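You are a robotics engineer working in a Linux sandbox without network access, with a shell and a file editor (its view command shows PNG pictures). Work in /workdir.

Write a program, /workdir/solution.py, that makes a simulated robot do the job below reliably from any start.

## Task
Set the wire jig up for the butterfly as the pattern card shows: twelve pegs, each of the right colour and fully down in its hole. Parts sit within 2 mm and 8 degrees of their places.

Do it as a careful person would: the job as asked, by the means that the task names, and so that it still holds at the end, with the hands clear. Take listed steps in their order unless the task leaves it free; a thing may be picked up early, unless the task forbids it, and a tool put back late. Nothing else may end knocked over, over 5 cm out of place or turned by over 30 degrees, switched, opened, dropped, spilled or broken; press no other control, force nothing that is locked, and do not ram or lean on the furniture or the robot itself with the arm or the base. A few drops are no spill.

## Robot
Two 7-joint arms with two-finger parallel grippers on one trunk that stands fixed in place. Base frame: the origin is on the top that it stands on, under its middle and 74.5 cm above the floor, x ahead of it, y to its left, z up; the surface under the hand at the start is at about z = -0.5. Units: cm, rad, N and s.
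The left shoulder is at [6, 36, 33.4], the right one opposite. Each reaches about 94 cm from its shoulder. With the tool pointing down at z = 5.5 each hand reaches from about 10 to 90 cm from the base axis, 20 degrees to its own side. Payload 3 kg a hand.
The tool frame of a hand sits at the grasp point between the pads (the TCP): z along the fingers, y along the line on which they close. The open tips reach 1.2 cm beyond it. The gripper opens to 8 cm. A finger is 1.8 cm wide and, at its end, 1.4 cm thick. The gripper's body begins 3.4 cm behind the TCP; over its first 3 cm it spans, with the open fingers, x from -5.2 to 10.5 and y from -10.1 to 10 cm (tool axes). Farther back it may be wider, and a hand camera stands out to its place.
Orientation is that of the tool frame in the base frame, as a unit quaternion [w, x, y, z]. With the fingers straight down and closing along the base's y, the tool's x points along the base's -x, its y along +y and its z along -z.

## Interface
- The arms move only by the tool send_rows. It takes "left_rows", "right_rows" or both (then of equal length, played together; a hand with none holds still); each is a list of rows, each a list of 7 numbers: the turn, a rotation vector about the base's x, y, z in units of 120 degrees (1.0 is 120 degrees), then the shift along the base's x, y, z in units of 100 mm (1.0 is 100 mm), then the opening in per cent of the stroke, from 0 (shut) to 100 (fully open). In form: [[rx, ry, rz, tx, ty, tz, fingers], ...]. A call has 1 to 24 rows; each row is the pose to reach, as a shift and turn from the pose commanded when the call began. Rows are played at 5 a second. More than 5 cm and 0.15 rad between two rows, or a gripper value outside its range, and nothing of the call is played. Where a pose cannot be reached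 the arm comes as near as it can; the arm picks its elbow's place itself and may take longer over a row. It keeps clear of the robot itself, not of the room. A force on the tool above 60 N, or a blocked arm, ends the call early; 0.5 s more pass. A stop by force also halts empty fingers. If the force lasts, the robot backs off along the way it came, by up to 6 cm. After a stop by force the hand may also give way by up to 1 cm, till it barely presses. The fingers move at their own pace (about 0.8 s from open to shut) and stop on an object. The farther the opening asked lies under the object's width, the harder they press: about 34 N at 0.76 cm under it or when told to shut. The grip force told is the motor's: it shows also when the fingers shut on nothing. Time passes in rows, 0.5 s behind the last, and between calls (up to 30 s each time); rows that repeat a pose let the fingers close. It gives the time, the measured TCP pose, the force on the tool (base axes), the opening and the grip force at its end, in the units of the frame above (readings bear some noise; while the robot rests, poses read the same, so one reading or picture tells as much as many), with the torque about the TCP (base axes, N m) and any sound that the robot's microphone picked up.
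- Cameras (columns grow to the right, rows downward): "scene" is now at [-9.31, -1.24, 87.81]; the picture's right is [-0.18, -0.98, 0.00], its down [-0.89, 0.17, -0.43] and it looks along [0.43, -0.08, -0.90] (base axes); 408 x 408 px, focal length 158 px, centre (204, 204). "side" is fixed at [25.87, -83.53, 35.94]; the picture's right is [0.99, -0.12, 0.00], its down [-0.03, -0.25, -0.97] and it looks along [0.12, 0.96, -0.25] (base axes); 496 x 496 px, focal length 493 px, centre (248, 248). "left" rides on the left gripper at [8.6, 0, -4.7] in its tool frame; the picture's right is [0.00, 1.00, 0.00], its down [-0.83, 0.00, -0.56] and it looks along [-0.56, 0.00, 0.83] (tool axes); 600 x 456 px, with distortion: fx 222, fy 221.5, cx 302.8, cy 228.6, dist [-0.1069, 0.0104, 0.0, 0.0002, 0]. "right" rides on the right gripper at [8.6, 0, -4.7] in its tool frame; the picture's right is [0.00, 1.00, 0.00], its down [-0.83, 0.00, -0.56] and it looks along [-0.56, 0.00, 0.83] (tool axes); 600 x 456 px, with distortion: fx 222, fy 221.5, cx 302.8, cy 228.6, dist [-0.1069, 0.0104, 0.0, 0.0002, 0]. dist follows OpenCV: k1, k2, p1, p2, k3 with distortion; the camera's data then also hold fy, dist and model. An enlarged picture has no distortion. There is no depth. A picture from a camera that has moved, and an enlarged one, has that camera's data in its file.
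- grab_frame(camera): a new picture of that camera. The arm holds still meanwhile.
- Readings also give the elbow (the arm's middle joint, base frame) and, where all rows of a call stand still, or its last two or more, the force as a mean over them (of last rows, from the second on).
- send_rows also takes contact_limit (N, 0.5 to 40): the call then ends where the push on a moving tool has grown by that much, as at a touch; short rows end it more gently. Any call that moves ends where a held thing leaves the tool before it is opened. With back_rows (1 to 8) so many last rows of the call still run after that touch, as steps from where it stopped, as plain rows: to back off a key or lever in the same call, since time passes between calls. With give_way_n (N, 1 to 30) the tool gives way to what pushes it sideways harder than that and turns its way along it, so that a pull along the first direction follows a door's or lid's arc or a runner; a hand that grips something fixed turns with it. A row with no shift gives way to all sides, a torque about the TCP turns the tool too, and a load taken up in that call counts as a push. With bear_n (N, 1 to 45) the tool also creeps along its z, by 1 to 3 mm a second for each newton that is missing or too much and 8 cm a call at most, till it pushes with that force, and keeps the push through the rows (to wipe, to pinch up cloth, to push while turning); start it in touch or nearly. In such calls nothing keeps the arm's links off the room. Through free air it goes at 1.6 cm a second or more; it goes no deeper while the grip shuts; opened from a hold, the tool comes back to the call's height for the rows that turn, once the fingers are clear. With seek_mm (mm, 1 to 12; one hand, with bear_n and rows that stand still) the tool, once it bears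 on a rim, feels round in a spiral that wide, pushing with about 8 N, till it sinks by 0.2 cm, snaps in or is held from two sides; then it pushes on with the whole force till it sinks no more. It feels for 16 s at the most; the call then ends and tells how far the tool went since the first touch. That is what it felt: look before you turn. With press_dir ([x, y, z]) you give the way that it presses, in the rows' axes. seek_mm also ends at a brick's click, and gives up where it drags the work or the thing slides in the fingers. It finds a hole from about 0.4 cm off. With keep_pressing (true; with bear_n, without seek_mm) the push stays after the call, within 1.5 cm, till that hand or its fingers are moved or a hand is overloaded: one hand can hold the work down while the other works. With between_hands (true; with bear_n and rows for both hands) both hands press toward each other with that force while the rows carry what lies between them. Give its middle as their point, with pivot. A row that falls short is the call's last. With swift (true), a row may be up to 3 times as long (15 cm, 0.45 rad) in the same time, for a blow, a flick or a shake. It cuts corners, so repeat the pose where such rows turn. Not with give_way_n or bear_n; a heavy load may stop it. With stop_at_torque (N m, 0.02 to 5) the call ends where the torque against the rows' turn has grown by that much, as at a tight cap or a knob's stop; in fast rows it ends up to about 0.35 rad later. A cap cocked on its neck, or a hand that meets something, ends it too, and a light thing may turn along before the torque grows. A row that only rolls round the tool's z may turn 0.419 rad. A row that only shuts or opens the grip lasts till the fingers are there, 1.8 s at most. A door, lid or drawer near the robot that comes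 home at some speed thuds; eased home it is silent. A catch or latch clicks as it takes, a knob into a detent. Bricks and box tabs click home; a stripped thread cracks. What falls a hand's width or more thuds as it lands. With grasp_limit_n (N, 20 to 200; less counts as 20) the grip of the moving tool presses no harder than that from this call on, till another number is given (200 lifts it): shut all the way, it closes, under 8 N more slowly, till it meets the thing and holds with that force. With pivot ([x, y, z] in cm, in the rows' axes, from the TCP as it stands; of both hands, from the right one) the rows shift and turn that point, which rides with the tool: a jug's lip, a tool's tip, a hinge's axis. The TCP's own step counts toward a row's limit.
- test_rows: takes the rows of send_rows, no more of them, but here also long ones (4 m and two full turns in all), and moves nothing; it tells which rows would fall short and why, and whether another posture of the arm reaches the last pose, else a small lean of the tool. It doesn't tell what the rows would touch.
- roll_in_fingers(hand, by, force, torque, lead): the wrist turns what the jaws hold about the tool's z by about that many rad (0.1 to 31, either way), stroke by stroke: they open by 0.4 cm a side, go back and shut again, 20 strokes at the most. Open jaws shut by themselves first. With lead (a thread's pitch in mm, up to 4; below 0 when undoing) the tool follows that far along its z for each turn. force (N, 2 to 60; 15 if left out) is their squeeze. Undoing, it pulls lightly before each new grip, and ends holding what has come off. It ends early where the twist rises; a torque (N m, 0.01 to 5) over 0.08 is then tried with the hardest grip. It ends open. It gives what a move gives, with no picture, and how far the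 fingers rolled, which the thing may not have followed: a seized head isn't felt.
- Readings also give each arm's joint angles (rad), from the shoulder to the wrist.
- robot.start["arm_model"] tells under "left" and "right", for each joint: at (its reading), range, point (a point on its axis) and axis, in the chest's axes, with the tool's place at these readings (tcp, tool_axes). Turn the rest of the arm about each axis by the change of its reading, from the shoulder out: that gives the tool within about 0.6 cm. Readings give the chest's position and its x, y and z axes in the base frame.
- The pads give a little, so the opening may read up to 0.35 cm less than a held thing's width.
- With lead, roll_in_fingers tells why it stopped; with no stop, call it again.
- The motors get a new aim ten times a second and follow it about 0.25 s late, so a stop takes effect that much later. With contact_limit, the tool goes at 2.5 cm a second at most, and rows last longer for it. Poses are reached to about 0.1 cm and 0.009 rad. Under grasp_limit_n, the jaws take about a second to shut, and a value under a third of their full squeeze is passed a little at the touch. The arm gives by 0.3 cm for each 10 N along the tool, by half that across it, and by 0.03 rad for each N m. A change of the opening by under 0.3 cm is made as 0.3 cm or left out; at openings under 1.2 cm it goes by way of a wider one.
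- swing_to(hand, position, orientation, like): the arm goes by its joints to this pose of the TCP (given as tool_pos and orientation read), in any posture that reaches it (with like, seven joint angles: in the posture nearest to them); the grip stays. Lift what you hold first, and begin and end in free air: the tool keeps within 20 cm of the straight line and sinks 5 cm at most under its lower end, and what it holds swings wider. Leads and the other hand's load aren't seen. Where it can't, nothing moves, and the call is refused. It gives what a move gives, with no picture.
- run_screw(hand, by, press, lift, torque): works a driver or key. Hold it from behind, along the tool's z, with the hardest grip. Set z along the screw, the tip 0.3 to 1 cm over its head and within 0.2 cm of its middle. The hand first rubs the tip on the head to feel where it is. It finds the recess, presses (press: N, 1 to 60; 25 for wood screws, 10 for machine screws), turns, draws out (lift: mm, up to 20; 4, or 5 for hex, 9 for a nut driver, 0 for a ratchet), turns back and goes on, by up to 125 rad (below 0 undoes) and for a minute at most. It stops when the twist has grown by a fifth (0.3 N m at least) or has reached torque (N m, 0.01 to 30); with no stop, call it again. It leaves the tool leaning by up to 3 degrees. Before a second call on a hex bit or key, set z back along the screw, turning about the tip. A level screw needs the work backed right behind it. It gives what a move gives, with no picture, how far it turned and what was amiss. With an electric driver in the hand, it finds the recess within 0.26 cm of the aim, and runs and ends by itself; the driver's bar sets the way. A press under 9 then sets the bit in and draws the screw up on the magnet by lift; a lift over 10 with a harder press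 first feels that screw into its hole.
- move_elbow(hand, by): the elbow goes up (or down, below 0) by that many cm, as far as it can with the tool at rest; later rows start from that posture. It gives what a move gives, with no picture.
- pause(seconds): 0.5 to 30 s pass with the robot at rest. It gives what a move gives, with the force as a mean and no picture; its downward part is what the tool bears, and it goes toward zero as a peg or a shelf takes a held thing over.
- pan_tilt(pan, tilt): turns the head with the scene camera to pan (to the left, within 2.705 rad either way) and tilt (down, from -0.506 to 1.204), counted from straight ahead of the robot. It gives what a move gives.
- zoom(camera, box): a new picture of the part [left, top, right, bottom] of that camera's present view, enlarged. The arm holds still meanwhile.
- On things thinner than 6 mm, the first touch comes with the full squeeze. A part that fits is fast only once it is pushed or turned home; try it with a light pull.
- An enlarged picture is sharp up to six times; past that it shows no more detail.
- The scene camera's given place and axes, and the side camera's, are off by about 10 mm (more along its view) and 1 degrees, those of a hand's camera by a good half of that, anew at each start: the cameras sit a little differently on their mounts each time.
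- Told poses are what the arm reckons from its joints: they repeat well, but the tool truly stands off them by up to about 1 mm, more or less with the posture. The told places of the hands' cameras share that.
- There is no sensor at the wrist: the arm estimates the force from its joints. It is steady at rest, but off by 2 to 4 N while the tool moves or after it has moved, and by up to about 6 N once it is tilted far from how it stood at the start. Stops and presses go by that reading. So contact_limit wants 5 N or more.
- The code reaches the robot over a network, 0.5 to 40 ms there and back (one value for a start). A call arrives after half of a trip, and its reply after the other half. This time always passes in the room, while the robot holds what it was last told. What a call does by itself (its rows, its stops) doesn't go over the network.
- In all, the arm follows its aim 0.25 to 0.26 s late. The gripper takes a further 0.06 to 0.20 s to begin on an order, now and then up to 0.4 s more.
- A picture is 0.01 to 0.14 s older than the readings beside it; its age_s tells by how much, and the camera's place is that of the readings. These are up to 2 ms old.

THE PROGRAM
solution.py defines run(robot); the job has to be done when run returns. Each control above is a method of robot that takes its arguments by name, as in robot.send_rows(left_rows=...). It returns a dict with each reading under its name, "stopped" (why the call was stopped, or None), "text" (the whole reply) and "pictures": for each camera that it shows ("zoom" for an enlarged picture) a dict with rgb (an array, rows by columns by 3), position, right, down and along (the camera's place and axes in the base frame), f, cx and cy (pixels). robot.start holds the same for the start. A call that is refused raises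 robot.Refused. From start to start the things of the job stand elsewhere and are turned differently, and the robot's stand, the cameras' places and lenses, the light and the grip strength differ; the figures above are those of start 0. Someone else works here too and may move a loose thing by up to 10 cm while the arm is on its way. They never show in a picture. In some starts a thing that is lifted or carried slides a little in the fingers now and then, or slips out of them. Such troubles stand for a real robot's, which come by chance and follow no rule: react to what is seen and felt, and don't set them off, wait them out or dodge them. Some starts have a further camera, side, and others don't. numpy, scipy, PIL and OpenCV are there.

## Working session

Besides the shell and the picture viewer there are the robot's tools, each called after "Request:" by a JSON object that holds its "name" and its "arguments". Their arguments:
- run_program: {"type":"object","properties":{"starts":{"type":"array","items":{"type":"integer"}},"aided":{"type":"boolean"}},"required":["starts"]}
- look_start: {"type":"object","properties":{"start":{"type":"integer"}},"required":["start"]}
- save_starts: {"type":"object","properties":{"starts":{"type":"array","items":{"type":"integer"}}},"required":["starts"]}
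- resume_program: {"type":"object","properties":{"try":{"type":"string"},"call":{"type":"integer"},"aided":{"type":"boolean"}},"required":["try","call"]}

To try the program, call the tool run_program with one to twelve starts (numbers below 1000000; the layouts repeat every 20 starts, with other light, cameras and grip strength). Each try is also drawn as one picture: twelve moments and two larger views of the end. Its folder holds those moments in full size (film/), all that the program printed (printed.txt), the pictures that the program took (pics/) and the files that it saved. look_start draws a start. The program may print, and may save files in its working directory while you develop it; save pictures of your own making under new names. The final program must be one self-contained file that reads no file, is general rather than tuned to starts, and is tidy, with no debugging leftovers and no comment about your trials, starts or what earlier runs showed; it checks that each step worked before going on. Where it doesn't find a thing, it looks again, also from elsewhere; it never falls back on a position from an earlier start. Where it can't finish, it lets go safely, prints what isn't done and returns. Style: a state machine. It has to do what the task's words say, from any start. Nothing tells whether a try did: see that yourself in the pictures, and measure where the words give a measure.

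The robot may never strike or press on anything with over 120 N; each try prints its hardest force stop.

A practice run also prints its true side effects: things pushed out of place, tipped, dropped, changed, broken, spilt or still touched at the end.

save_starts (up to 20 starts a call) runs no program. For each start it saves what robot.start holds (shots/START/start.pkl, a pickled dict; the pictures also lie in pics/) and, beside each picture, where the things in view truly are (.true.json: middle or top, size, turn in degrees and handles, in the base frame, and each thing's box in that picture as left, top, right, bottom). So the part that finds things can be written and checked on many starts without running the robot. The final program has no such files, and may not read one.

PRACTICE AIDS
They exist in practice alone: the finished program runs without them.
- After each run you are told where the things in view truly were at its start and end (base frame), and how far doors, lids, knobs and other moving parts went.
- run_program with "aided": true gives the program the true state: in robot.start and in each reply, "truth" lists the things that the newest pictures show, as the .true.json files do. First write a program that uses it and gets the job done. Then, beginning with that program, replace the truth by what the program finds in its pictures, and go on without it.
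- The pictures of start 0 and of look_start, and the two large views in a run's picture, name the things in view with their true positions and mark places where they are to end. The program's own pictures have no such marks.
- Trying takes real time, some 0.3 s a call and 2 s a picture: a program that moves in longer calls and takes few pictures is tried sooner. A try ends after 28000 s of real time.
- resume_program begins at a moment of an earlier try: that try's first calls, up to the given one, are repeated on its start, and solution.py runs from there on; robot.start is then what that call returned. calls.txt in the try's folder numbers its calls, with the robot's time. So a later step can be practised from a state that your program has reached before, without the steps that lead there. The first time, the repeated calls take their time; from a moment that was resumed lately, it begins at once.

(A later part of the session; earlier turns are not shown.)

```bash
cd /workdir && cat src/e_plan.py; cat dev/build.sh dev/logger.py dev/hooks.py dev/load.py dev/show.py dev/joints.py
```

```text
# ---------------------------------------------------------------------------- planning

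Grasp = namedtuple("Grasp", "pose width opening cost")


class Scene:
    """What is known to stand on the table."""

    def __init__(self):
        self.jig = self.card = None
        self.slabs, self.loose, self.filled = [], [], set()

    def seated(self, node, colour=None):
        """A peg that is fully down in this hole."""
        return Peg(colour or self.card.pattern[node], self.jig.hole(node) + HEAD / 2 * UP)

    def pegs(self):
        return self.loose + [self.seated(node) for node in self.filled]

    def open_holes(self, colour=None):
        return [node for node, wanted in self.card.pattern.items()
                if node not in self.filled and colour in (None, wanted)]

    def could_hold_peg(self, point):
        return (0.2 < point[2] - self.jig.table_z < 6.5 and self.card.distance(point) > 0.3
                and length(point - self.jig.top) < 55)

    def ceiling(self):
        """The height above which only the card stands."""
        return max([self.jig.top[2] + HEAD] + [max(peg.rims[:, 2].max(), peg.tip[2])
                                               for peg in self.loose]) + 0.7

    def room(self, points, floor=-np.inf):
        """How far the points keep from the card, the pegs and whatever rises above the floor."""
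        things = self.pegs() + [slab for slab in (self.jig, *self.slabs) if slab.top[2] > floor]
        return min(self.card.distance(points).min() - 0.4,
                   min((thing.distance(points).min() for thing in things), default=np.inf))

    def free_spots(self):
        """Places on the bare table where a peg can lie with room all round."""
        spots = np.array([(x, y, self.jig.table_z)
                          for x in range(14, 46, 2) for y in range(-42, 36, 2)])
        free = np.min([thing.distance(spots) for thing in (self.card, *self.pegs())], 0) > 8
        free &= np.min([slab.outside(spots) for slab in (self.jig, *self.slabs)], 0) > 4
        return spots[free & (length(np.abs(spots[:, :2]) - SHOULDER[:2]) > 21)]


def grasps(peg):
    """The ways to take a peg from above, each with what it costs in firmness or in extra work."""
    def grasp(tips, yaw, width, cost):
        pose = Pose(tips + FINGER_TIP * UP, yaw)
        return [Grasp(pose, width, width + 1.0, cost), Grasp(pose, width, width + 0.5, cost + 0.1)]

    ways = []
    if abs(peg.axis[2]) > np.cos(MOST_LEAN):
        upright = peg.axis[2] < 0
        for depth in (1.65, 1.2, SHARE) if upright else (SHARE,):
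            for yaw in YAWS:
                ways += grasp((peg.crown if upright else peg.shoulder) - depth * UP, yaw,
                              2 * peg.radius, 0.3 * (1.65 - depth) + 0.1 * abs(yaw))
        return ways
    sink = min(0.8, peg.radius - 0.15) * UP
    yaw = heading(-peg.axis)
    ways += grasp(peg.shoulder - sink, yaw, 2 * peg.radius, 0 if abs(peg.axis[2]) < 0.25 else 0.6)
    for shift, half_turn in itertools.product((0, -0.4, 0.4), (0, np.pi)):
        cost = 0.45 + 0.1 * abs(shift)
        ways += grasp(peg.middle + 2 * shift * peg.axis - sink, yaw + half_turn, 2 * peg.radius, cost)
        if abs(peg.axis[2]) < 0.25:
            middle = (peg.crown + peg.tip) / 2 + shift * np.cross(peg.axis, UP)
            ways += grasp(middle - sink, yaw + np.pi / 2 + half_turn, HEAD + STEM, cost + 0.2)
    return ways


def lean(held):
    """The angle from the fingers' direction to the stem of a held peg, toward the camera."""
    return np.arctan2(held.axis[0], held.axis[2])


def seat_pose(held, hole, yaw):
    """The pose that has the held peg upright and fully down in the hole."""
    pose = Pose(hole, yaw, -lean(held))
    return pose.shifted(-pose.axes @ held.shoulder)


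#!/bin/sh
cd /workdir; if [ "$1" = final ]; then cat src/*.py > solution.py; else cat src/*.py dev/logger.py dev/hooks.py $@ > solution.py; fi; python3 -m py_compile solution.py; wc -l solution.py
import pickle, time, zlib
np.set_printoptions(suppress=True, precision=2, linewidth=200)
class Logged:
    def __init__(s, robot):
        s._r = robot; s.start = robot.start; s.Refused = robot.Refused; s.tag = ''; s.n = 0
        s.truth = robot.start.get('truth'); s.f = open('log.pkl', 'wb'); s.note('start', {}, robot.start)
    def note(s, name, kw, rep):
        rep = dict(rep)
        rep['pictures'] = {k: dict(p, rgb=cv2.imencode('.png', p['rgb'])[1]) for k, p in (rep.get('pictures') or {}).items()}
        pickle.dump((s.n, s.tag, name, kw, rep), s.f); s.f.flush()
    def __getattr__(s, name):
        def f(**kw):
            rep = getattr(s._r, name)(**kw); s.n += 1
            if rep.get('truth'): s.truth = rep['truth']
            s.note(name, kw, rep); return rep
        return f

import builtins, copy
def run(robot):
    robot = Logged(robot); job = Job(robot); out = open('trace.txt', 'w', buffering=1)
    def say(*a): builtins.print(robot.n, *a, file=out)
    def both(*a): say('!!', *a); builtins.print(robot.n, *[str(x)[:170] for x in a])
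    globals()['print'] = both
    def near(p):
        T = [t for t in robot.truth or [] if t['name'] == p.colour + ' jig peg']; c = p.middle + p.axis * STEM / 2
        if not T: return c
        t = min(T, key=lambda t: length(c - t['centre'])); return f"{c} err {c - t['centre']} tilt {np.degrees(p.tilt):.0f}/{t['tilt']}"
    def wrap_(name, state):
        f = getattr(job, name)
        def g(*a, **k):
            if state:
                robot.tag = name; say(name.upper(), job.arm.name, 't', job.arm.readings['time'])
                robot.note('state', {}, dict(arm=job.arm.name, arms={x.name: (x.mount, x.white, x.zoom_white, x.held and (x.held.colour, x.held.middle, x.held.axis)) for x in (job.arm, job.other)},
                           jig=job.scene.jig and (job.scene.jig.top, job.scene.jig.yaw), peg=job.peg and (job.peg.colour, job.peg.middle, job.peg.axis), filled=set(job.scene.filled),
                           loose=[(p.colour, p.middle, p.axis) for p in job.scene.loose], card=job.scene.card and (job.scene.card.middle, job.scene.card.axes, job.scene.jig.table_z, job.scene.card.pattern)))
            r = f(*a, **k); s = job.scene
            if name in ('find_jig', 'follow_jig', 'calibrate'): say('   jig', s.jig.top, round(np.degrees(s.jig.yaw), 2))
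            if name in ('survey', 'search'):
                say('   filled', len(s.filled), 'loose', len(s.loose))
                for p in s.loose: say('     ', p.colour, near(p))
            if name == 'inspect': say('   peg', job.peg.colour, near(job.peg), job.peg.axis, np.array([agreement(v, job.peg) for v in job.views]))
            if name == 'plan_grasp': say('   grasp', r.pose.place, round(np.degrees(r.pose.yaw)), r.width, r.opening, round(r.cost, 2))
            if name == 'plan_seat': say('   seat', hole_name(r[0]), r[1].place, round(np.degrees(r[1].yaw)))
            if name == 'take': say('   held', a[0].held.middle, a[0].held.axis, a[0].reading('width'))
            if name == 'check_hold': say('   hold', getattr(job, 'dbg', ''), job.arm.held.middle, near(job.arm.held.moved(*job.arm.frame)))
            if name == 'is_set' and (r or robot.tag == 'verify' or max(getattr(job, 'dbg', [[0]])[-1]) > 0): say('   set', r, getattr(job, 'dbg', ''))
            return r
        setattr(job, name, g)
    for st in State:
        if st is not State.DONE: wrap_(st.name.lower(), True)
    for name in ('plan_grasp', 'plan_seat', 'take', 'check_hold', 'is_set', 'follow_jig'): wrap_(name, False)
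    feel = Arm.feel
    def feel_(self, pose, *a, **k):
        r = feel(self, pose, *a, **k); say('   feel', r, self.pose.place - pose.place, self.reading('ft_force')); return r
    Arm.feel = feel_
    if 'prepare' in globals(): prepare(job, robot, say)
    job.run()
import pickle,sys,time,glob,os
exec(''.join(open(f).read() for f in sorted(glob.glob('/workdir/src/*.py'))))
exec(open('/workdir/dev/show.py').read())
np.set_printoptions(suppress=True,precision=2,linewidth=200)
def load(run):
    L=[]
    with open(run+'/log.pkl','rb') as f:
        while True:
            try: e=pickle.load(f)
            except EOFError: break
            for p in e[4]['pictures'].values(): p['rgb']=cv2.imdecode(p['rgb'],1)
            L.append(e)
    return L
def pic(e): return next(iter(e[4]['pictures'].values()))
def true_peg(t):
    col=t['name'].split()[0]; c=np.array(t['centre'],float)
    a=np.radians(t['yaw']-90); tl=np.radians(t['tilt'])
    ax=np.array([np.cos(a)*np.sin(tl),np.sin(a)*np.sin(tl),-np.cos(tl)])
    return Peg(col,c-ax*STEM/2,ax)
def sil(v,p,grow=0):
    ring=CIRCLE@across(p.axis)
    pts=np.vstack([p.crown-p.axis*grow+ring*(p.radius+grow-0.05),p.shoulder+p.axis*grow+ring*(p.radius+grow)])
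    m=np.zeros(v.picture['rgb'].shape[:2],np.uint8)
    if (p.middle-v.place)@v.axes[:,2]>3: cv2.fillConvexPoly(m,cv2.convexHull(np.round(v.project(pts)).astype(np.int32)),1)
    return m>0
def sets(run):
    L=load(run); out=[]; T={}
    for e in L:
        for t in e[4].get('truth') or []: T[(t['name'],tuple(np.round(np.array(t['centre'])/0.5)))]=t
        if e[2]=='mount': out.append(dict(e[4],survey=[],pegs=[],run=run)); o=out[-1]; o['jig']=Jig(o['top'],o['yaw']); o['card']=find_card(View(cp,o['mount'],o['white']),o['jig'].table_z)
        elif e[2]=='peg': o['pegs'].append((e[4]['t'],[]))
        elif e[4]['pictures'] and e[1]=='card': cp=pic(e)
        elif e[4]['pictures'] and e[1]=='survey': o['survey'].append(View(pic(e),o['mount'],o['white']))
        elif e[4]['pictures'] and e[1].startswith('peg'): o['pegs'][-1][1].append(View(pic(e),o['mount'],pickle.load(open('/workdir/dev/zw.pkl','rb'))[run.split('_')[-1]+o['arm'][0]]))
    for o in out: o['truth']=list(T.values())
    return out
RUNS=sorted(glob.glob('/workdir/runs/00[89]_start*'))
from PIL import Image
def overlay(v,scale=3,box=None,pegs=()):
    im=cv2.resize(v.picture['rgb'],None,fx=scale,fy=scale,interpolation=cv2.INTER_CUBIC)
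    im=np.clip(im.astype(float)*1.3,0,255).astype(np.uint8)
    for c,col in dict(blue=(0,255,255),red=(255,0,255),green=(255,255,255),yellow=(0,0,255)).items():
        m=cv2.resize(v.masks[c],None,fx=scale,fy=scale,interpolation=cv2.INTER_NEAREST)
        cv2.drawContours(im,cv2.findContours(m,cv2.RETR_LIST,cv2.CHAIN_APPROX_NONE)[0],-1,col,1)
    for p in pegs:
        ring=CIRCLE@across(p.axis)
        for pts in (np.vstack([p.crown+ring*(p.radius-BEVEL),p.crown+p.axis*BEVEL+ring*p.radius,p.shoulder+ring*p.radius]),np.vstack([p.shoulder+ring*STEM_RADIUS,p.tip+ring*STEM_RADIUS])):
            h=cv2.convexHull(((v.project(pts)+0.5)*scale).astype(np.int32)); cv2.polylines(im,[h],True,(0,255,0),1)
    if box: im=im[box[1]*scale:box[3]*scale,box[0]*scale:box[2]*scale]
    return im
def tile(ims,nc,out='v/a.png'):
    h=max(i.shape[0] for i in ims);w=max(i.shape[1] for i in ims)
    W=np.zeros((h*((len(ims)+nc-1)//nc),w*nc,3),np.uint8)
    for k,i in enumerate(ims): W[k//nc*h:k//nc*h+i.shape[0],k%nc*w:k%nc*w+i.shape[1]]=i
    Image.fromarray(W).save(out)
exec(open('/workdir/dev/load.py').read())
for run in sys.argv[1:]:
    L=load(run)
    for n,tag,name,kw,rep in L:
        if 'left_tool_pos' not in rep: continue
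        h='right' if 'right_rows' in kw or kw.get('hand')=='right' else 'left'
        a=Arm(None,h,rep);p=a.pose
        print(n,tag,name,h,p.place,round(wrap(p.yaw),2),round(p.pitch,2),a.reading('joint angles'),a.reading('elbow'),rep.get('stopped') or '')
```

```bash
cd /workdir && cat src/f_job.py
```

```text
# ---------------------------------------------------------------------------- the job

class State(Enum):
    CLEAR = auto()
    FIND_JIG = auto()
    READ_CARD = auto()
    CALIBRATE = auto()
    SURVEY = auto()
    SEARCH = auto()
    CHOOSE = auto()
    INSPECT = auto()
    GRIP = auto()
    HAND_OVER = auto()
    LAY_DOWN = auto()
    INSERT = auto()
    VERIFY = auto()
    RECOVER = auto()
    FINISH = auto()
    DONE = auto()


class Job:
    """The state machine. Each state is the method of its name and gives the next state."""

    def __init__(self, robot):
        readings = dict(robot.start)
        self.arm, self.other = Arm(robot, "left", readings), Arm(robot, "right", readings)
        self.scene = Scene()
        self.peg = self.node = None
        self.views, self.trouble_spots = [], []
        self.setbacks = self.picks = self.searches = self.misses = 0
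        self.surveyed = False

    def run(self):
        state = State.CLEAR
        while state is not State.DONE:
            try:
                state = getattr(self, state.name.lower())()
            except Setback as setback:
                print(f"{state.name}: {setback}")
                self.setbacks += 1
                state = State.RECOVER if self.setbacks < MOST_SETBACKS else State.FINISH

    # ------------------------------------------------------------------------ states

    def clear(self):
        """Takes both hands up and out of the way."""
        for arm in (self.other, self.arm):
            arm.go(arm.pose.not_below(38))
            arm.swing(Pose(arm.own(PARK)))
            arm.parked = True
        return State.FIND_JIG

    def find_jig(self):
        """Looks from one place after another until the jig and its lettering are seen."""
        scene = self.scene
        for arm, place in itertools.product(self.usable_arms(), OVERVIEWS):
            self.use(arm)
            self.view_from(Pose(arm.own(place)))
            level = scene.jig.top[2] if scene.jig else JIG_SIZE[2]
            sighting = find_jig(arm.look(), level)
            if not sighting and scene.jig:
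                sighting = find_jig(arm.look(scene.jig.top, 17), level)
            if sighting:
                scene.jig = sighting.jig
                if not arm.calibrated:
                    arm.white = jig_white(arm.look(), scene.jig)
                    arm.zoom_white = jig_white(arm.look(scene.jig.top, 13), scene.jig)
                return State.READ_CARD
        return State.FINISH

    def read_card(self):
        """Reads the pattern, and where the card stands."""
        for arm, (place, pitch) in itertools.product(self.usable_arms(), CARD_VIEWS):
            self.use(arm)
            self.view_from(Pose(arm.own(place), 0, pitch))
            card = find_card(arm.look(), self.scene.jig.table_z)
            if card:
                self.scene.card = card
                break
        if not self.scene.card:
            return State.FINISH
        return State.SURVEY if self.arm.calibrated and self.other.calibrated else State.CALIBRATE

    def calibrate(self):
        """Finds how a camera sits on its hand, from pictures of the jig's holes."""
        if self.arm.calibrated:
            self.use(self.other)
            return State.FIND_JIG
        arm, top = self.arm, self.scene.jig.top
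        sightings = []
        for offset, yaw, pitch in (((0, 0, 24), 0, 0), ((0, 0, 13), 0.9, 0), ((3, -5, 9), 0, 0),
                                   ((0, 0, 13), -0.9, 0), ((2, -2, 13), -1.0, 0.5)):
            self.travel(arm.roomy(Pose(top + arm.own(offset), arm.side * yaw, pitch)))
            sightings.append(find_jig(arm.look(), top[2]))
        if sum(sighting is None for sighting in sightings) > 1:
            raise Setback("the jig's holes were not seen from all sides")
        mount, jig, misfit = fit_mount([sighting for sighting in sightings if sighting])
        if misfit > 0.6:
            raise Setback("the pictures of the jig do not fit together")
        arm.mount, arm.calibrated, self.scene.jig = mount, True, jig
        if not self.other.calibrated:
            self.use(self.other)
        return State.FIND_JIG

    def survey(self):
        """Finds all pegs, and tells those that are set as the card shows from the loose ones."""
        arm, scene = self.arm, self.scene
        wide, close = [], []
        for offset in ((-1, 9, 20), (8, -2, 20), (-2, -14, 20)):
            self.view_from(Pose(scene.jig.top + arm.own(offset)))
            wide.append(arm.look())
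            close.append(arm.look(scene.jig.top + UP, 11.5))
        scene.filled, scene.loose = set(), find_pegs(wide + close, scene.could_hold_peg)
        self.follow_jig(close[-1])
        scene.slabs = find_board(wide, scene.jig)
        scene.filled = {node for node in scene.card.pattern if self.is_set(node, close, SHIFTS)}
        pegs, scene.loose = scene.loose, []
        self.add_loose(pegs)
        self.surveyed = True
        return State.CHOOSE

    def search(self):
        """Looks over the whole table for pegs that are missing."""
        self.searches += 1
        for arm in self.usable_arms():
            self.use(arm)
            views = []
            for place, pitch in SEARCH_VIEWS:
                with suppress(Setback):
                    self.view_from(Pose(arm.own(place), 0, pitch))
                    views.append(arm.look())
            self.add_loose(find_pegs(views, self.scene.could_hold_peg))
        return State.CHOOSE

    def choose(self):
        """Decides what is to become of the peg in the hand, or which peg to take next."""
        held = self.arm.held
        if held:
            if self.misses >= 4 or abs(held.axis[1]) > 0.5:
                return State.LAY_DOWN
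            return State.INSERT if abs(lean(held)) < MOST_LEAN else State.HAND_OVER
        options = [(peg, arm) for peg in self.scene.loose for arm in (self.arm, self.other)
                   if self.scene.open_holes(peg.colour) and arm.reaches(peg.middle)
                   and self.troubles(peg) < 4]
        if options and self.picks < MOST_PICKS:
            self.peg, arm = min(options, key=lambda option: self.rank(*option))
            self.use(arm)
            self.scene.loose.remove(self.peg)
            self.picks, self.misses, self.surveyed = self.picks + 1, 0, False
            return State.INSPECT
        if not self.surveyed:
            return State.SURVEY
        return State.SEARCH if self.scene.open_holes() and self.searches < 3 else State.FINISH

    def inspect(self):
        """Measures the chosen peg from high above it and from close by."""
        arm = self.arm
        self.trouble_spots.append(self.peg.middle)
        grasp = self.plan_grasp(lift=5)
        arm.opening = grasp.opening
        self.view_from(grasp.pose.backed(15))
        self.views = [arm.look(self.peg.middle, 3.2)]
        self.travel(grasp.pose.backed(5))
        self.views.append(arm.look(self.peg.middle, 3.2))
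        self.peg = measure_peg(self.views, self.peg)
        if min(agreement(view, self.peg) for view in self.views) < 0.4:
            raise Setback(f"the {self.peg.colour} peg is not where it was seen")
        return State.GRIP

    def grip(self):
        """Takes the peg and lifts it."""
        grasp = self.plan_grasp(lift=0)
        self.arm.opening = grasp.opening
        self.travel(grasp.pose.backed(2))
        self.take(self.arm, grasp)
        self.rise(self.arm)
        self.trouble_spots.pop()
        return State.CHOOSE

    def hand_over(self):
        """Passes the peg to the other hand, which takes its free end along the axis."""
        giver, taker = self.arm, self.other
        self.misses += 1
        self.check_hold()
        if not self.can_hand_over():
            return State.LAY_DOWN
        offers = [Pose(place, -giver.side * np.pi / 2, -abs(lean(giver.held)) / 2)
                  for place in MEETING_PLACES]
        both_hands = [np.vstack([offer.carries(giver.points()) * (1, side, 1) for side in (1, -1)])
                      for offer in offers]
        offer = next((offer for offer, points in zip(offers, both_hands)
                      if self.scene.room(points) > 1
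                      and giver.can_go(Pose(offer.place, offer.yaw), offer)), None)
        if offer is None:
            return State.LAY_DOWN
        self.travel(Pose(offer.place, offer.yaw))
        giver.unwind()
        giver.go(offer)
        self.unpark(taker)
        self.check_hold()
        self.peg, self.views = giver.held.moved(*giver.frame), []
        taker.opening = 2 * self.peg.radius + 1
        for distance in (10, 4):
            taker.go(self.end_grasp(taker).pose.backed(distance))
            self.views.append(taker.look(self.peg.middle))
        self.peg = fit_peg(self.views, self.peg, ANY_WAY[:4] * [[1], [1], [1], [0.05]])
        if not self.can_hand_over() or min(agreement(view, self.peg) for view in self.views) < 0.35:
            raise Setback("the peg is not held out as it should be")
        self.take(taker, self.end_grasp(taker))
        giver.release()
        self.arm, self.other, self.misses = taker, giver, 0
        self.park(giver)
        self.rise(taker)
        return State.CHOOSE

    def lay_down(self):
        """Puts the peg on a free part of the table, where it can be taken in a better way."""
        arm, scene = self.arm, self.scene
        self.misses += 1
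        yaw = heading(arm.own((-1, 1, 0))) - heading(Pose(UP).axes @ arm.held.axis)
        yaw = yaw if abs(arm.held.axis[2]) < 0.9 else 0
        drop = min(Pose(0 * UP, yaw).carries(arm.points())[:, 2])
        spots = sorted(scene.free_spots(), key=lambda spot: length(spot - arm.pose.place))
        poses = (Pose(spot - drop * UP, yaw) for spot in spots if arm.reaches(spot))
        pose = next((pose for pose in poses if scene.room(pose.carries(arm.points())) > 1
                     and arm.can_go(pose.backed(7), pose)), None)
        if pose is None:
            raise Setback("there is no free place to lay the peg down")
        self.travel(pose.backed(2))
        arm.feel(pose.backed(-0.3), stride=0.3, force=6)
        self.peg = arm.held.moved(*arm.frame)
        arm.release()
        self.rise(arm)
        scene.loose.append(self.peg)
        self.trouble_spots.append(self.peg.middle)
        return State.CHOOSE

    def insert(self):
        """Carries the peg to its hole, looks at both once more and pushes it home."""
        arm, scene = self.arm, self.scene
        self.misses += 1
        self.node, seat = self.plan_seat()
        self.travel(seat.shifted(4 * UP))
        self.follow_jig(arm.look())
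        self.check_hold()
        if abs(lean(arm.held)) > MOST_LEAN:
            return State.CHOOSE
        seat = seat_pose(arm.held, scene.jig.hole(self.node), seat.yaw)
        mouth, beyond = seat.shifted((STEM + 0.3) * UP), seat.shifted(-0.6 * UP)
        if arm.feel(mouth):
            raise Setback(f"something is in the way above hole {hole_name(self.node)}")
        arm.settle(mouth)
        touched = arm.feel(beyond, stride=0.25)
        if self.misses > 1 and arm.pose.place[2] - seat.place[2] > 0.2:
            arm.stay(bear_n=6 * self.misses, seek_mm=4, press_dir=[0, 0, -1])
        if not touched or arm.reading("width") < 0.8:
            raise Setback(f"the peg did not come to rest in hole {hole_name(self.node)}")
        if arm.pose.place[2] - seat.place[2] > 0.3:
            self.rise(arm)
            return State.CHOOSE
        self.peg = scene.seated(self.node, arm.held.colour)
        arm.release()
        self.surveyed = False
        return State.VERIFY

    def verify(self):
        """Sees whether the peg stands fully down in the hole."""
        self.arm.go(self.arm.pose.shifted(5 * UP))
        view = self.arm.look(self.peg.middle)
        if not self.is_set(self.node, [view], SHIFTS[:2], self.peg.colour):
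            raise Setback(f"the peg does not stand in hole {hole_name(self.node)}")
        if self.node in self.scene.card.pattern:
            self.scene.filled.add(self.node)
        else:
            self.scene.loose.append(self.peg)
        return State.CHOOSE

    def recover(self):
        """Draws the hands back, so that everything can be looked at anew."""
        for arm in (self.other, self.arm):
            if arm.opening == 0 and (not arm.held or arm.reading("width") < 0.8):
                arm.release()
        self.park(self.other)
        self.rise(self.arm)
        return State.FIND_JIG

    def finish(self):
        """Lets go, takes the hands clear and tells what is left undone."""
        for step in (self.recover, lambda: self.arm.held and self.lay_down(),
                     lambda: self.park(self.arm)):
            with suppress(Setback):
                step()
        if not self.scene.card:
            print("Not done: the jig or the pattern card was not found, so no peg is set.")
        elif self.scene.open_holes():
            print("Not done:", ", ".join(f"{self.scene.card.pattern[node]} peg in {hole_name(node)}"
                                         for node in self.scene.open_holes()))
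        else:
            print("All pegs are set as the card shows.")
        return State.DONE

    # ------------------------------------------------------------------------ deciding

    def usable_arms(self):
        return [self.arm] if self.arm.held else [self.arm, self.other]

    def troubles(self, peg):
        """How often taking a peg at this place has not led on."""
        return sum(length(spot - peg.middle) < 1.5 for spot in self.trouble_spots)

    def rank(self, peg, arm):
        """Pegs in the way come first, then those that could topple; hands change seldom."""
        scene = self.scene
        upright = peg.tilt < MOST_LEAN
        setter = arm if upright else self.other if arm is self.arm else self.arm
        direct = any(setter.reaches(scene.jig.hole(node)) for node in scene.open_holes(peg.colour))
        stored = any(block.outside(peg.middle) < 0 for block in scene.slabs[1:])
        own_side = arm.side * (peg.middle - scene.jig.top)[1] > 0
        return (self.troubles(peg), scene.jig.outside(peg.middle) > 0, not direct,
                own_side != self.troubles(peg) % 2, arm is not self.arm, not upright, stored,
                peg.middle[0])

    def plan_grasp(self, lift):
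        """The best way to take the chosen peg, of those that are free down to this lift."""
        def room(grasp, back):
            points = grasp.pose.backed(back).carries(shapes[grasp.opening])
            return self.scene.room(points, floor=self.peg.lowest() + 0.4)

        ways = [grasp for grasp in grasps(self.peg) if abs(self.arm.twist(grasp.pose)) < 2.8]
        shapes = {opening: hand_points(opening) for opening in {grasp.opening for grasp in ways}}
        for grasp in sorted(ways, key=lambda grasp: grasp.cost - min(room(grasp, 0), 0.5)):
            if room(grasp, lift) > 0.05 and self.arm.can_go(grasp.pose.backed(15),
                                                            grasp.pose.backed(lift)):
                return grasp
        raise Setback(f"there is no room to take the {self.peg.colour} peg")

    def end_grasp(self, taker):
        """The grasp, along its axis, of the free end of the peg that the other hand holds out."""
        peg = self.peg
        pose = Pose(peg.crown, -taker.side * np.pi / 2, -peg.tilt)
        return Grasp(pose.backed(FINGER_TIP - min(self.free_length() - 0.2, 1.4)), 2 * peg.radius,
                     taker.opening, 0)

    def free_length(self):
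        """How much of the held peg's head stands out from between the fingers."""
        held = self.arm.held
        pad = np.array(list(itertools.product((-FINGER_WIDTH / 2, FINGER_WIDTH / 2), (0,),
                                              (FINGER_TIP, -0.4))))
        return ((pad - held.crown) @ held.axis).min()

    def can_hand_over(self):
        return 1.25 < lean(self.arm.held) % (2 * np.pi) < 3.3 and self.free_length() > 0.9

    def plan_seat(self):
        """The hole for the held peg and the hand's pose there.

        The hand fills the holes from its far side on. Where it gets to none of them, it takes a
        spare hole from which the other hand can carry on.
        """
        arm, scene, held = self.arm, self.scene, self.arm.held
        hole = scene.jig.hole
        points = np.vstack([hand_points(2 * held.radius + 0.8), held.rims])
        spare = [node for node in map(tuple, NODES.tolist()) if node not in scene.card.pattern]
        nodes = sorted(scene.open_holes(held.colour), key=lambda node: -arm.span(hole(node)))
        nodes += sorted(spare, key=lambda node: abs(hole(node)[1]) + abs(hole(node)[0] - GATE[0]) / 4)
        for node in (node for node in nodes if arm.reaches(hole(node))):
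            poses = [seat_pose(held, hole(node), yaw) for yaw in YAWS]
            rooms = {pose: scene.room(pose.carries(points), floor=np.inf) for pose in poses
                     if abs(arm.twist(pose)) < 2.6}
            for pose in sorted(rooms, key=lambda pose: 0.1 * abs(pose.yaw) - min(rooms[pose], 0.5)):
                if rooms[pose] > 0.3 and arm.can_go(pose.shifted(4 * UP), pose):
                    return node, pose
        raise Setback(f"no hole is free for the {held.colour} peg")

    # ------------------------------------------------------------------------ checking

    def add_loose(self, pegs):
        for peg in pegs:
            if all(known.distance(peg.middle) > 0 for known in self.scene.pegs()):
                self.scene.loose.append(peg)

    def is_set(self, node, views, freedoms, colour=None):
        wanted = self.scene.seated(node, colour)
        peg = fit_peg(views, wanted, freedoms)
        self.dbg = (hole_name(node), peg.middle - wanted.middle, [round(agreement(view, peg), 2) for view in views])
        return (np.median([agreement(view, peg) for view in views]) > 0.45
                and length(peg.middle - wanted.middle) < 0.2)

    def follow_jig(self, view):
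        """Measures the jig anew in a picture that the hand has just taken."""
        arm = self.arm
        hand = cKDTree(arm.pose.carries(arm.points()))

        def hidden(holes):
            lines = holes[..., None, :] + ((view.place - holes)[..., None, :]
                                           * np.linspace(0, 0.72, 45)[:, None])
            gaps = [peg.distance(lines) for peg in self.scene.pegs()]
            return np.min([hand.query(lines, distance_upper_bound=1)[0] - 0.2, *gaps], (0, -1)) < 0.3

        jig = follow_jig(view, self.scene.jig, hidden)
        if jig is None:
            raise Setback("the jig is not where it was seen")
        self.scene.jig = jig

    def check_hold(self):
        """Sees whether the peg is still in the fingers, and how it sits there."""
        arm = self.arm
        view = arm.look(arm.held.moved(*arm.frame).middle)
        place, axes = arm.frame
        peg = arm.held.moved(place, axes)
        if arm.reading("width") < 0.8:
            raise Setback(f"the {peg.colour} peg has slipped out of the fingers")
        freedoms = np.array([[*axes[:, 0], 0, 0, 0], [*axes[:, 1], 0, 0, 0], [*axes[:, 2], 0, 0, 0], [0, 0, 0, *axes[:, 1]]])
        fitted = fit_peg([view], peg, freedoms * 0.05)
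        self.dbg = (agreement(view, peg), agreement(view, fitted), (fitted.middle - peg.middle) @ axes, lean(fitted.relative_to(place, axes)))
        if agreement(view, fitted) > max(agreement(view, peg) + 0.2, 0.4) and length(fitted.tip - peg.tip) > 0.15:
            arm.held = fitted.relative_to(place, axes)

    # ------------------------------------------------------------------------ moving

    def use(self, arm):
        """Makes this the working arm, with the other one out of its way."""
        if arm is not self.arm:
            self.park(self.arm)
            self.arm, self.other = arm, self.arm
        self.unpark(arm)

    def unpark(self, arm):
        if arm.parked:
            arm.parked = False
            arm.swing(Pose(arm.own(GATE)))

    def park(self, arm):
        if arm.parked:
            return
        if arm.pose.pitch < -0.55:
            arm.go(arm.pose.backed(8))
        else:
            self.rise(arm)
            arm.go(arm.roomy(arm.pose.not_below(16)), Pose(arm.own(OVERVIEWS[1])))
        arm.swing(Pose(arm.own(PARK)))
        arm.parked = True

    def safe_height(self, arm, pose):
        """The lowest height at which the hand, turned as in this pose, passes over all pegs."""
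        if not self.scene.jig:
            return pose.place[2]
        return self.scene.ceiling() + pose.place[2] - pose.carries(arm.points())[:, 2].min()

    def rise(self, arm):
        """Lifts the hand clear of the pegs, and turns it down if it is held out for the other."""
        pose = arm.pose
        if pose.pitch < -0.55:
            arm.swing(Pose(pose.place, pose.yaw))
        elif pose.place[2] < self.safe_height(arm, pose) - 0.2:
            arm.go(pose.not_below(self.safe_height(arm, pose)))

    def travel(self, goal):
        """Takes the hand over the pegs and past the card to the goal, or as near above it."""
        arm, card = self.arm, self.scene.card
        self.rise(arm)
        start, goal = arm.pose, goal.not_below(self.safe_height(arm, goal))
        ways = [[goal]]
        for z in (12, 18, 26, 32):
            hub = arm.own((*OVERVIEWS[0][:2], z))
            ways += [[start.not_below(z), *via, goal.not_below(z), goal]
                     for via in ([], [Pose(hub, start.yaw), Pose(hub, goal.yaw)])]
        points = arm.points()
        for way in ways:
            swept = np.vstack([pose.carries(points) for pose in arm.steps(way)])
            if (not card or card.distance(swept).min() > 0.3) and arm.can_go(*way):
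                arm.go(*way)
                return
        raise Setback(f"the {arm.name} hand finds no free way")

    def view_from(self, pose):
        self.travel(self.arm.roomy(pose))
        if pose.pitch == 0:
            self.arm.unwind()

    def take(self, arm, grasp):
        """Goes onto the peg that was just measured, shuts the fingers and checks the hold."""
        if arm.feel(grasp.pose):
            raise Setback(f"the fingers met something on the way to the {self.peg.colour} peg")
        peg = self.peg
        if peg.axis @ grasp.pose.axes[:, 2] > 0.9:
            view = arm.look(peg.middle)
            peg = fit_peg([*self.views, view], peg, SHIFTS, 0)
            if agreement(view, peg) < 0.25:
                raise Setback(f"the {peg.colour} peg is not between the fingers")
        arm.settle(grasp.pose.shifted((peg.middle - self.peg.middle)))
        arm.set_opening(0)
        if abs(arm.reading("width") + 0.1 - grasp.width) > 0.3:
            raise Setback(f"the fingers did not close on the {peg.colour} peg")
        held = peg.relative_to(*arm.frame)
        if abs(held.axis[1]) < 0.5:
            held = Peg(peg.colour, held.middle * (1, 0, 1), held.axis * (1, 0, 1))
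        arm.held = held


def run(robot):
    Job(robot).run()
```

```bash
cd /workdir && ls runs/010_start0 && cat runs/010_start0/trace.txt | cut -c1-190 | head -230
```

```text
calls.txt
film
film.png
log.pkl
pics
printed.txt
solution.py
trace.txt
0 CLEAR left t 0.0
4 FIND_JIG left t 5.2
11    jig [27.33 -2.13  2.1 ] -102.81
11 READ_CARD left t 10.0
15 CALIBRATE left t 13.2
38    jig [27.34 -2.2   2.11] -103.26
38 FIND_JIG right t 34.6
44    jig [28.07 -2.16  1.99] -103.28
44 READ_CARD right t 37.1
48 CALIBRATE right t 39.5
68    jig [27.35 -2.24  2.04] -103.17
68 FIND_JIG right t 53.8
73    jig [27.34 -2.21  2.06] -103.15
73 READ_CARD right t 59.1
77 SURVEY right t 61.5
92    jig [27.4  -2.22  2.  ] -103.18
92    filled 0 loose 12
92       blue [ 24.7  -18.18   2.33] err [ 0.1  -0.08 -0.07] tilt 0/0
92       blue [22.2  15.95  1.88] err [-0.   -0.05 -0.02] tilt 0/0
92       red [32.08 13.34  2.24] err [-0.02  0.14 -0.16] tilt 0/0
92       red [ 23.63 -22.94   2.29] err [ 0.13 -0.14 -0.11] tilt 0/0
92       green [ 20.03 -17.08   2.33] err [ 0.03 -0.08 -0.07] tilt 0/0
92       green [ 28.29 -23.94   2.4 ] err [ 0.09 -0.04 -0.  ] tilt 0/0
92       green [36.74 12.16  2.4 ] err [ 0.04  0.06 -0.  ] tilt 0/0
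92       green [28.42 19.08  2.4 ] err [-0.08  0.08 -0.  ] tilt 0/0
92       yellow [ 29.42 -19.29   2.32] err [ 0.12 -0.09 -0.08] tilt 0/0
92       yellow [33.11 17.96  2.43] err [-0.09  0.06  0.03] tilt 0/0
92       yellow [37.81 16.85  2.43] err [0.01 0.05 0.03] tilt 0/0
92       yellow [ 18.93 -21.81   2.3 ] err [ 0.03 -0.11 -0.1 ] tilt 0/0
92 CHOOSE right t 69.2
92 INSPECT right t 69.2
93    grasp [22.2  15.95  3.08] 0 2.5 3.5 0.0
101    peg blue [22.2  15.96  1.91] err [ 0.   -0.04  0.01] tilt 0/0 [ 0.  0. -1.] [1. 1.]
101 GRIP right t 77.3
102    grasp [22.2  15.96  3.11] 0 2.5 3.5 0.0
105    feel False [ 0.02 -0.1  -0.04] [-0.6  0.4  0.7]
111    held [ 0.04 -0.    0.73] [ 0. -0.  1.] 2.39
112 CHOOSE right t 86.3
112 INSERT right t 86.3
113    seat B6 [32.7   2.71  3.83] 0
117    jig [27.35 -2.25  2.02] -103.16
118    hold (np.float64(0.8), np.float64(0.6833333333333333), array([-0.09, -0.01,  0.04]), np.float64(0.015618658809955286)) [ 0.04 -0.    0.73] [32.66  2.71  6.49] err [-0.04  0.01 -0.01] 
119    feel False [0.07 0.01 0.04] [-0.5  0.4  0. ]
122    feel True [ 0.03 -0.02  0.65] [-0.9  0.3  2.2]
123 VERIFY right t 96.8
126    set True ('B6', array([ 0.08, -0.03,  0.  ]), [np.float64(0.93)])
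126 CHOOSE right t 98.7
126 INSPECT right t 98.7
127    grasp [28.42 19.08  3.6 ] 0 1.6 2.6 0.0
135    peg green [28.49 18.99  2.35] err [-0.01 -0.01 -0.05] tilt 0/0 [ 0.  0. -1.] [0.97 1.  ]
135 GRIP right t 103.8
136    grasp [28.49 18.99  3.55] 0 1.6 2.6 0.0
139    feel False [ 0.01 -0.   -0.01] [0.2 0.3 1.1]
142    held [0.01 0.   0.63] [-0.  0.  1.] 1.5
143 CHOOSE right t 110.0
143 INSERT right t 110.0
144    seat A4 [29.18  5.54  3.75] 0
148    jig [27.36 -2.26  2.03] -103.18
149    hold (np.float64(0.6833333333333333), np.float64(0.9), array([-0.19, -0.03,  0.08]), np.float64(0.019787255415637695)) [-0.18 -0.03  0.71] [29.4   5.55  6.48] err [ 0.2  -0.05 -0.12] 
150    feel False [-0.02 -0.01 -0.06] [-0.9  0.7  0.2]
154    feel True [0.1  0.06 1.45] [3.5 0.  1.7]
155 CHOOSE right t 119.6
155 INSERT right t 119.6
156    seat A4 [28.99  5.56  3.83] 0
160    jig [27.35 -2.29  2.04] -103.18
161    hold (np.float64(0.8666666666666667), np.float64(0.85), array([ 0.01, -0.01, -0.02]), np.float64(0.0034530380217595697)) [-0.18 -0.03  0.71] [29.19  5.54  6.56] err [ 0.19 -0.06 -0.14
162    feel False [ 0.02  0.07 -0.01] [-0.4 -0.5  0. ]
164    feel True [0.16 0.05 0.55] [ 1.9 -0.9  0.3]
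165 VERIFY right t 127.3
168    set True ('A4', array([0.03, 0.05, 0.  ]), [np.float64(0.98)])
168 CHOOSE right t 129.3
168 INSPECT right t 129.3
169    grasp [32.08 13.34  3.44] 0 2.0 3.0 0.0
177    peg red [32.08 13.18  2.32] err [-0.02 -0.02 -0.08] tilt 0/0 [ 0.  0. -1.] [1.   0.98]
177 GRIP right t 134.0
178    grasp [32.08 13.18  3.52] 0 2.0 3.0 0.0
181    feel False [-0.03 -0.05 -0.1 ] [-0.9 -0.5  0.5]
185    held [0.02 0.   0.65] [ 0. -0.  1.] 1.89
186 CHOOSE right t 140.6
186 INSERT right t 140.6
187    seat C2 [24.38  2.52  3.79] 0
191    jig [27.32 -2.25  2.04] -103.19
192    hold (np.float64(0.65), np.float64(0.8333333333333334), array([-0.15, -0.03,  0.06]), np.float64(0.012236045001473394)) [0.02 0.   0.65] [24.36  2.48  6.51] err [-0.04 -0.02 -0.09] ti
193    feel False [-0.03 -0.04  0.07] [-1.1  0.4  0.6]
197    feel True [0.03 0.04 0.57] [ 0.4 -0.3  1.5]
198 VERIFY right t 150.6
201    set True ('C2', array([ 0.04, -0.01,  0.  ]), [np.float64(0.98)])
201 CHOOSE right t 152.6
201 INSPECT right t 152.6
202    grasp [33.11 17.96  3.63] 0 1.2 2.2 0.0
210    peg yellow [33.14 17.84  2.35] err [ 0.04 -0.06 -0.05] tilt 0/0 [ 0.  0. -1.] [1.   0.97]
210 GRIP right t 157.7
211    grasp [33.14 17.84  3.55] 0 1.2 2.2 0.0
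214    feel False [ 0.01 -0.03 -0.1 ] [0.9 0.  0.6]
218    held [ 0.01 -0.    0.64] [-0.01 -0.    1.  ] 1.1
219 CHOOSE right t 164.6
219 INSERT right t 164.6
220    seat A1 [23.31  6.91  3.78] 0
224    jig [27.35 -2.27  2.06] -103.26
225    hold (np.float64(0.65), np.float64(0.9833333333333333), array([-0.29, -0.05,  0.15]), np.float64(0.04547447886070847)) [-0.28 -0.05  0.79] [23.52  6.82  6.44] err [ 0.22 -0.08 -0.16] 
226    feel False [ 0.   -0.02 -0.01] [ 0.  -0.5  0.5]
227    feel True [0.1  0.04 1.4 ] [ 1.7 -0.5  0.8]
228 CHOOSE right t 172.1
228 INSERT right t 172.1
229    seat A1 [23.03  6.95  3.93] 0
233 !! INSERT: the jig is not where it was seen
233 RECOVER right t 174.1
233 FIND_JIG right t 174.1
237    jig [27.34 -2.23  2.05] -103.13
237 READ_CARD right t 178.4
241 SURVEY right t 181.4
256    jig [27.37 -2.23  2.01] -103.17
256    set True ('B6', array([ 0.04, -0.01, -0.03]), [np.float64(0.87), np.float64(0.78), np.float64(0.97)])
256    set True ('C2', array([-0.03,  0.  ,  0.01]), [np.float64(0.87), np.float64(0.78), np.float64(0.93)])
256    set True ('A4', array([0.  , 0.01, 0.04]), [np.float64(0.72), np.float64(0.87), np.float64(0.97)])
256    filled 3 loose 8
256       blue [ 24.68 -18.21   2.3 ] err [ 0.08 -0.11 -0.1 ] tilt 0/0
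256       red [ 23.61 -22.98   2.27] err [ 0.11 -0.18 -0.13] tilt 0/0
256       green [ 20.01 -17.08   2.32] err [ 0.01 -0.08 -0.08] tilt 0/0
256       green [ 28.27 -23.98   2.36] err [ 0.07 -0.08 -0.04] tilt 0/0
256       green [36.74 12.13  2.36] err [ 0.04  0.03 -0.04] tilt 0/0
256       yellow [ 29.41 -19.36   2.28] err [ 0.11 -0.16 -0.12] tilt 0/0
256       yellow [37.8  16.83  2.39] err [-0.    0.03 -0.01] tilt 0/0
256       yellow [ 18.91 -21.82   2.32] err [ 0.01 -0.12 -0.08] tilt 0/0
256 CHOOSE right t 190.8
256 INSERT right t 190.8
257    seat A1 [23.03  6.98  3.88] 0
261    jig [27.39 -2.23  2.05] -103.26
262    hold (np.float64(0.43333333333333335), np.float64(0.8666666666666667), array([-0.14,  0.06,  0.04]), np.float64(0.1381241541367632)) [-0.28 -0.05  0.79] [23.39  6.91  6.58] err [ 0.19
263    feel False [ 0.02 -0.03 -0.01] [-0.2 -0.8  0. ]
264    feel True [0.05 0.05 1.44] [-0.8 -0.2  0.2]
266 VERIFY right t 206.3
269    set True ('A1', array([0.02, 0.02, 0.  ]), [np.float64(0.98)])
269 CHOOSE right t 208.3
269 INSPECT right t 208.3
270    grasp [36.74 12.13  3.56] 0 1.6 2.6 0.0
278    peg green [36.75 12.08  2.33] err [ 0.05 -0.02 -0.07] tilt 0/0 [ 0.  0. -1.] [0.95 0.97]
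278 GRIP right t 213.0
279    grasp [36.75 12.08  3.53] 0 1.6 2.6 0.0
282    feel False [ 0.07 -0.03  0.02] [-1.2 -0.6  0.3]
286    held [-0.04  0.    0.63] [-0.  0.  1.] 1.5
287 CHOOSE right t 219.9
287 INSERT right t 219.9
288    seat E5 [29.29 -2.68  3.79] 0
292 !! INSERT: the jig is not where it was seen
292 RECOVER right t 223.3
292 FIND_JIG right t 223.3
296    jig [27.34 -2.22  2.06] -103.14
296 READ_CARD right t 227.7
300 SURVEY right t 230.6
315    jig [27.37 -2.21  2.01] -103.16
315    set True ('B6', array([ 0.04, -0.02, -0.03]), [np.float64(0.8), np.float64(0.8), np.float64(0.97)])
315    set True ('C2', array([-0.02, -0.01,  0.03]), [np.float64(0.9), np.float64(0.78), np.float64(0.92)])
315    set True ('A4', array([0.  , 0.  , 0.03]), [np.float64(0.77), np.float64(0.87), np.float64(1.0)])
315    set True ('A1', array([0.03, 0.02, 0.03]), [np.float64(0.92), np.float64(0.82), np.float64(0.78)])
315    filled 4 loose 7
315       blue [ 24.68 -18.18   2.33] err [ 0.08 -0.08 -0.07] tilt 0/0
315       red [ 23.61 -22.95   2.29] err [ 0.11 -0.15 -0.11] tilt 0/0
315       green [ 20.02 -17.07   2.32] err [ 0.02 -0.07 -0.08] tilt 0/0
315       green [ 28.27 -23.95   2.4 ] err [ 0.07 -0.05  0.  ] tilt 0/0
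315       yellow [ 29.41 -19.34   2.29] err [ 0.11 -0.14 -0.11] tilt 0/0
315       yellow [37.74 16.77  2.46] err [-0.06 -0.03  0.06] tilt 0/0
315       yellow [ 18.91 -21.79   2.34] err [ 0.01 -0.09 -0.06] tilt 0/0
315 CHOOSE right t 240.0
315 INSERT right t 240.0
316    seat E5 [29.28 -2.66  3.75] 0
320 !! INSERT: the jig is not where it was seen
320 RECOVER right t 247.2
320 FIND_JIG right t 247.2
324    jig [27.34 -2.24  2.05] -103.17
324 READ_CARD right t 251.6
328 SURVEY right t 254.5
343    jig [27.36 -2.25  2.02] -103.19
343    set True ('B6', array([0.01, 0.01, 0.01]), [np.float64(0.78), np.float64(0.78), np.float64(0.95)])
343    set True ('C2', array([-0.02,  0.02,  0.05]), [np.float64(0.88), np.float64(0.75), np.float64(0.88)])
343    set True ('A4', array([-0.02,  0.02,  0.08]), [np.float64(0.8), np.float64(0.85), np.float64(0.97)])
343    set True ('A1', array([0.02, 0.04, 0.06]), [np.float64(0.87), np.float64(0.87), np.float64(0.87)])
343    filled 4 loose 7
343       blue [ 24.66 -18.16   2.37] err [ 0.06 -0.06 -0.03] tilt 0/0
343       red [ 23.58 -22.91   2.35] err [ 0.08 -0.11 -0.05] tilt 0/0
343       green [ 20.   -17.05   2.38] err [ 0.   -0.05 -0.02] tilt 0/0
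343       green [ 28.24 -23.9    2.45] err [0.04 0.   0.05] tilt 0/0
343       yellow [ 29.38 -19.32   2.34] err [ 0.08 -0.12 -0.06] tilt 0/0
343       yellow [37.74 16.77  2.46] err [-0.06 -0.03  0.06] tilt 0/0
343       yellow [ 18.89 -21.76   2.38] err [-0.01 -0.06 -0.02] tilt 0/0
343 CHOOSE right t 263.9
343 INSERT right t 263.9
344    seat E5 [29.27 -2.71  3.76] 0
348    jig [27.34 -2.26  2.07] -103.2
349    hold (np.float64(0.6666666666666666), np.float64(0.8166666666666667), array([-0.15, -0.04,  0.06]), np.float64(0.042812124528933654)) [-0.04  0.    0.63] [29.26 -2.73  6.61] err [ 0.0
350    feel False [ 0.02  0.02 -0.03] [-0.3 -0.2 -0.9]
351    feel True [0.01 0.06 0.55] [-0.2  0.6  1. ]
352 VERIFY right t 275.6
355    set True ('E5', array([0.01, 0.02, 0.  ]), [np.float64(1.0)])
355 CHOOSE right t 277.6
355 INSPECT right t 277.6
356    grasp [37.74 16.77  3.66] 0 1.2 2.2 0.0
364    peg yellow [37.86 16.76  2.31] err [ 0.06 -0.04 -0.09] tilt 0/0 [ 0.  0. -1.] [0.87 0.88]
364 GRIP right t 282.7
365    grasp [37.86 16.76  3.51] 0 1.2 2.2 0.0
368    feel False [-0.03 -0.   -0.04] [ 0.4 -1.   0.1]
372    held [0.   0.   0.67] [0.01 0.   1.  ] 1.1
373 CHOOSE right t 289.3
373 INSERT right t 289.3
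374    seat D7 [33.64 -1.68  3.83] 0
378    jig [27.34 -2.25  2.03] -103.15
379    hold (np.float64(0.7333333333333333), np.float64(0.9666666666666667), array([-0.24, -0.02,  0.13]), np.float64(0.06223117549163659)) [-0.24 -0.02  0.8 ] [33.82 -1.68  6.57] err [ 0.22
380    feel False [-0.04 -0.03 -0.05] [0.  0.  1.5]
384    feel True [0.14 0.05 1.41] [0.2 0.  1.4]
385 CHOOSE right t 299.6
385 INSERT right t 299.6
386    seat D7 [33.35 -1.64  3.91] 0
390    jig [27.31 -2.23  2.  ] -103.16
391    hold (np.float64(0.95), np.float64(0.9333333333333333), array([-0.05,  0.02,  0.03]), np.float64(0.10054891206150925)) [-0.24 -0.02  0.8 ] [33.62 -1.69  6.55] err [ 0.22  0.01 -0.15] 
392    feel False [ 0.02  0.09 -0.02] [ 0.2  0.7 -0.7]
394    feel True [ 0.12 -0.01  1.45] [-1.2 -0.5  0.3]
396 VERIFY right t 309.7
399    set True ('D7', array([ 0.13, -0.01,  0.  ]), [np.float64(1.0)])
399 CHOOSE right t 311.6
402 INSPECT left t 317.8
403    grasp [ 18.89 -21.76   3.58] 0 1.2 2.2 0.0
412    peg yellow [ 18.85 -21.64   2.46] err [0.05 0.06 0.06] tilt 0/0 [ 0.  0. -1.] [0.98 0.95]
412 GRIP left t 325.2
413    grasp [ 18.85 -21.64   3.66] 0 1.2 2.2 0.0
416    feel False [ 0.04 -0.01  0.05] [-0.3 -1.   1.1]
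422    held [0.02 0.   0.57] [-0. -0.  1.] 1.1
423 CHOOSE left t 333.1
423 INSERT left t 333.1
424    seat F7 [32.73 -5.54  3.68] 0
428    jig [27.34 -2.19  2.11] -103.22
```

```bash
cd /workdir && python3 dev/joints.py runs/010_start16 | sed -n 318,352p | cut -c1-200
```

```text
(no output)
```

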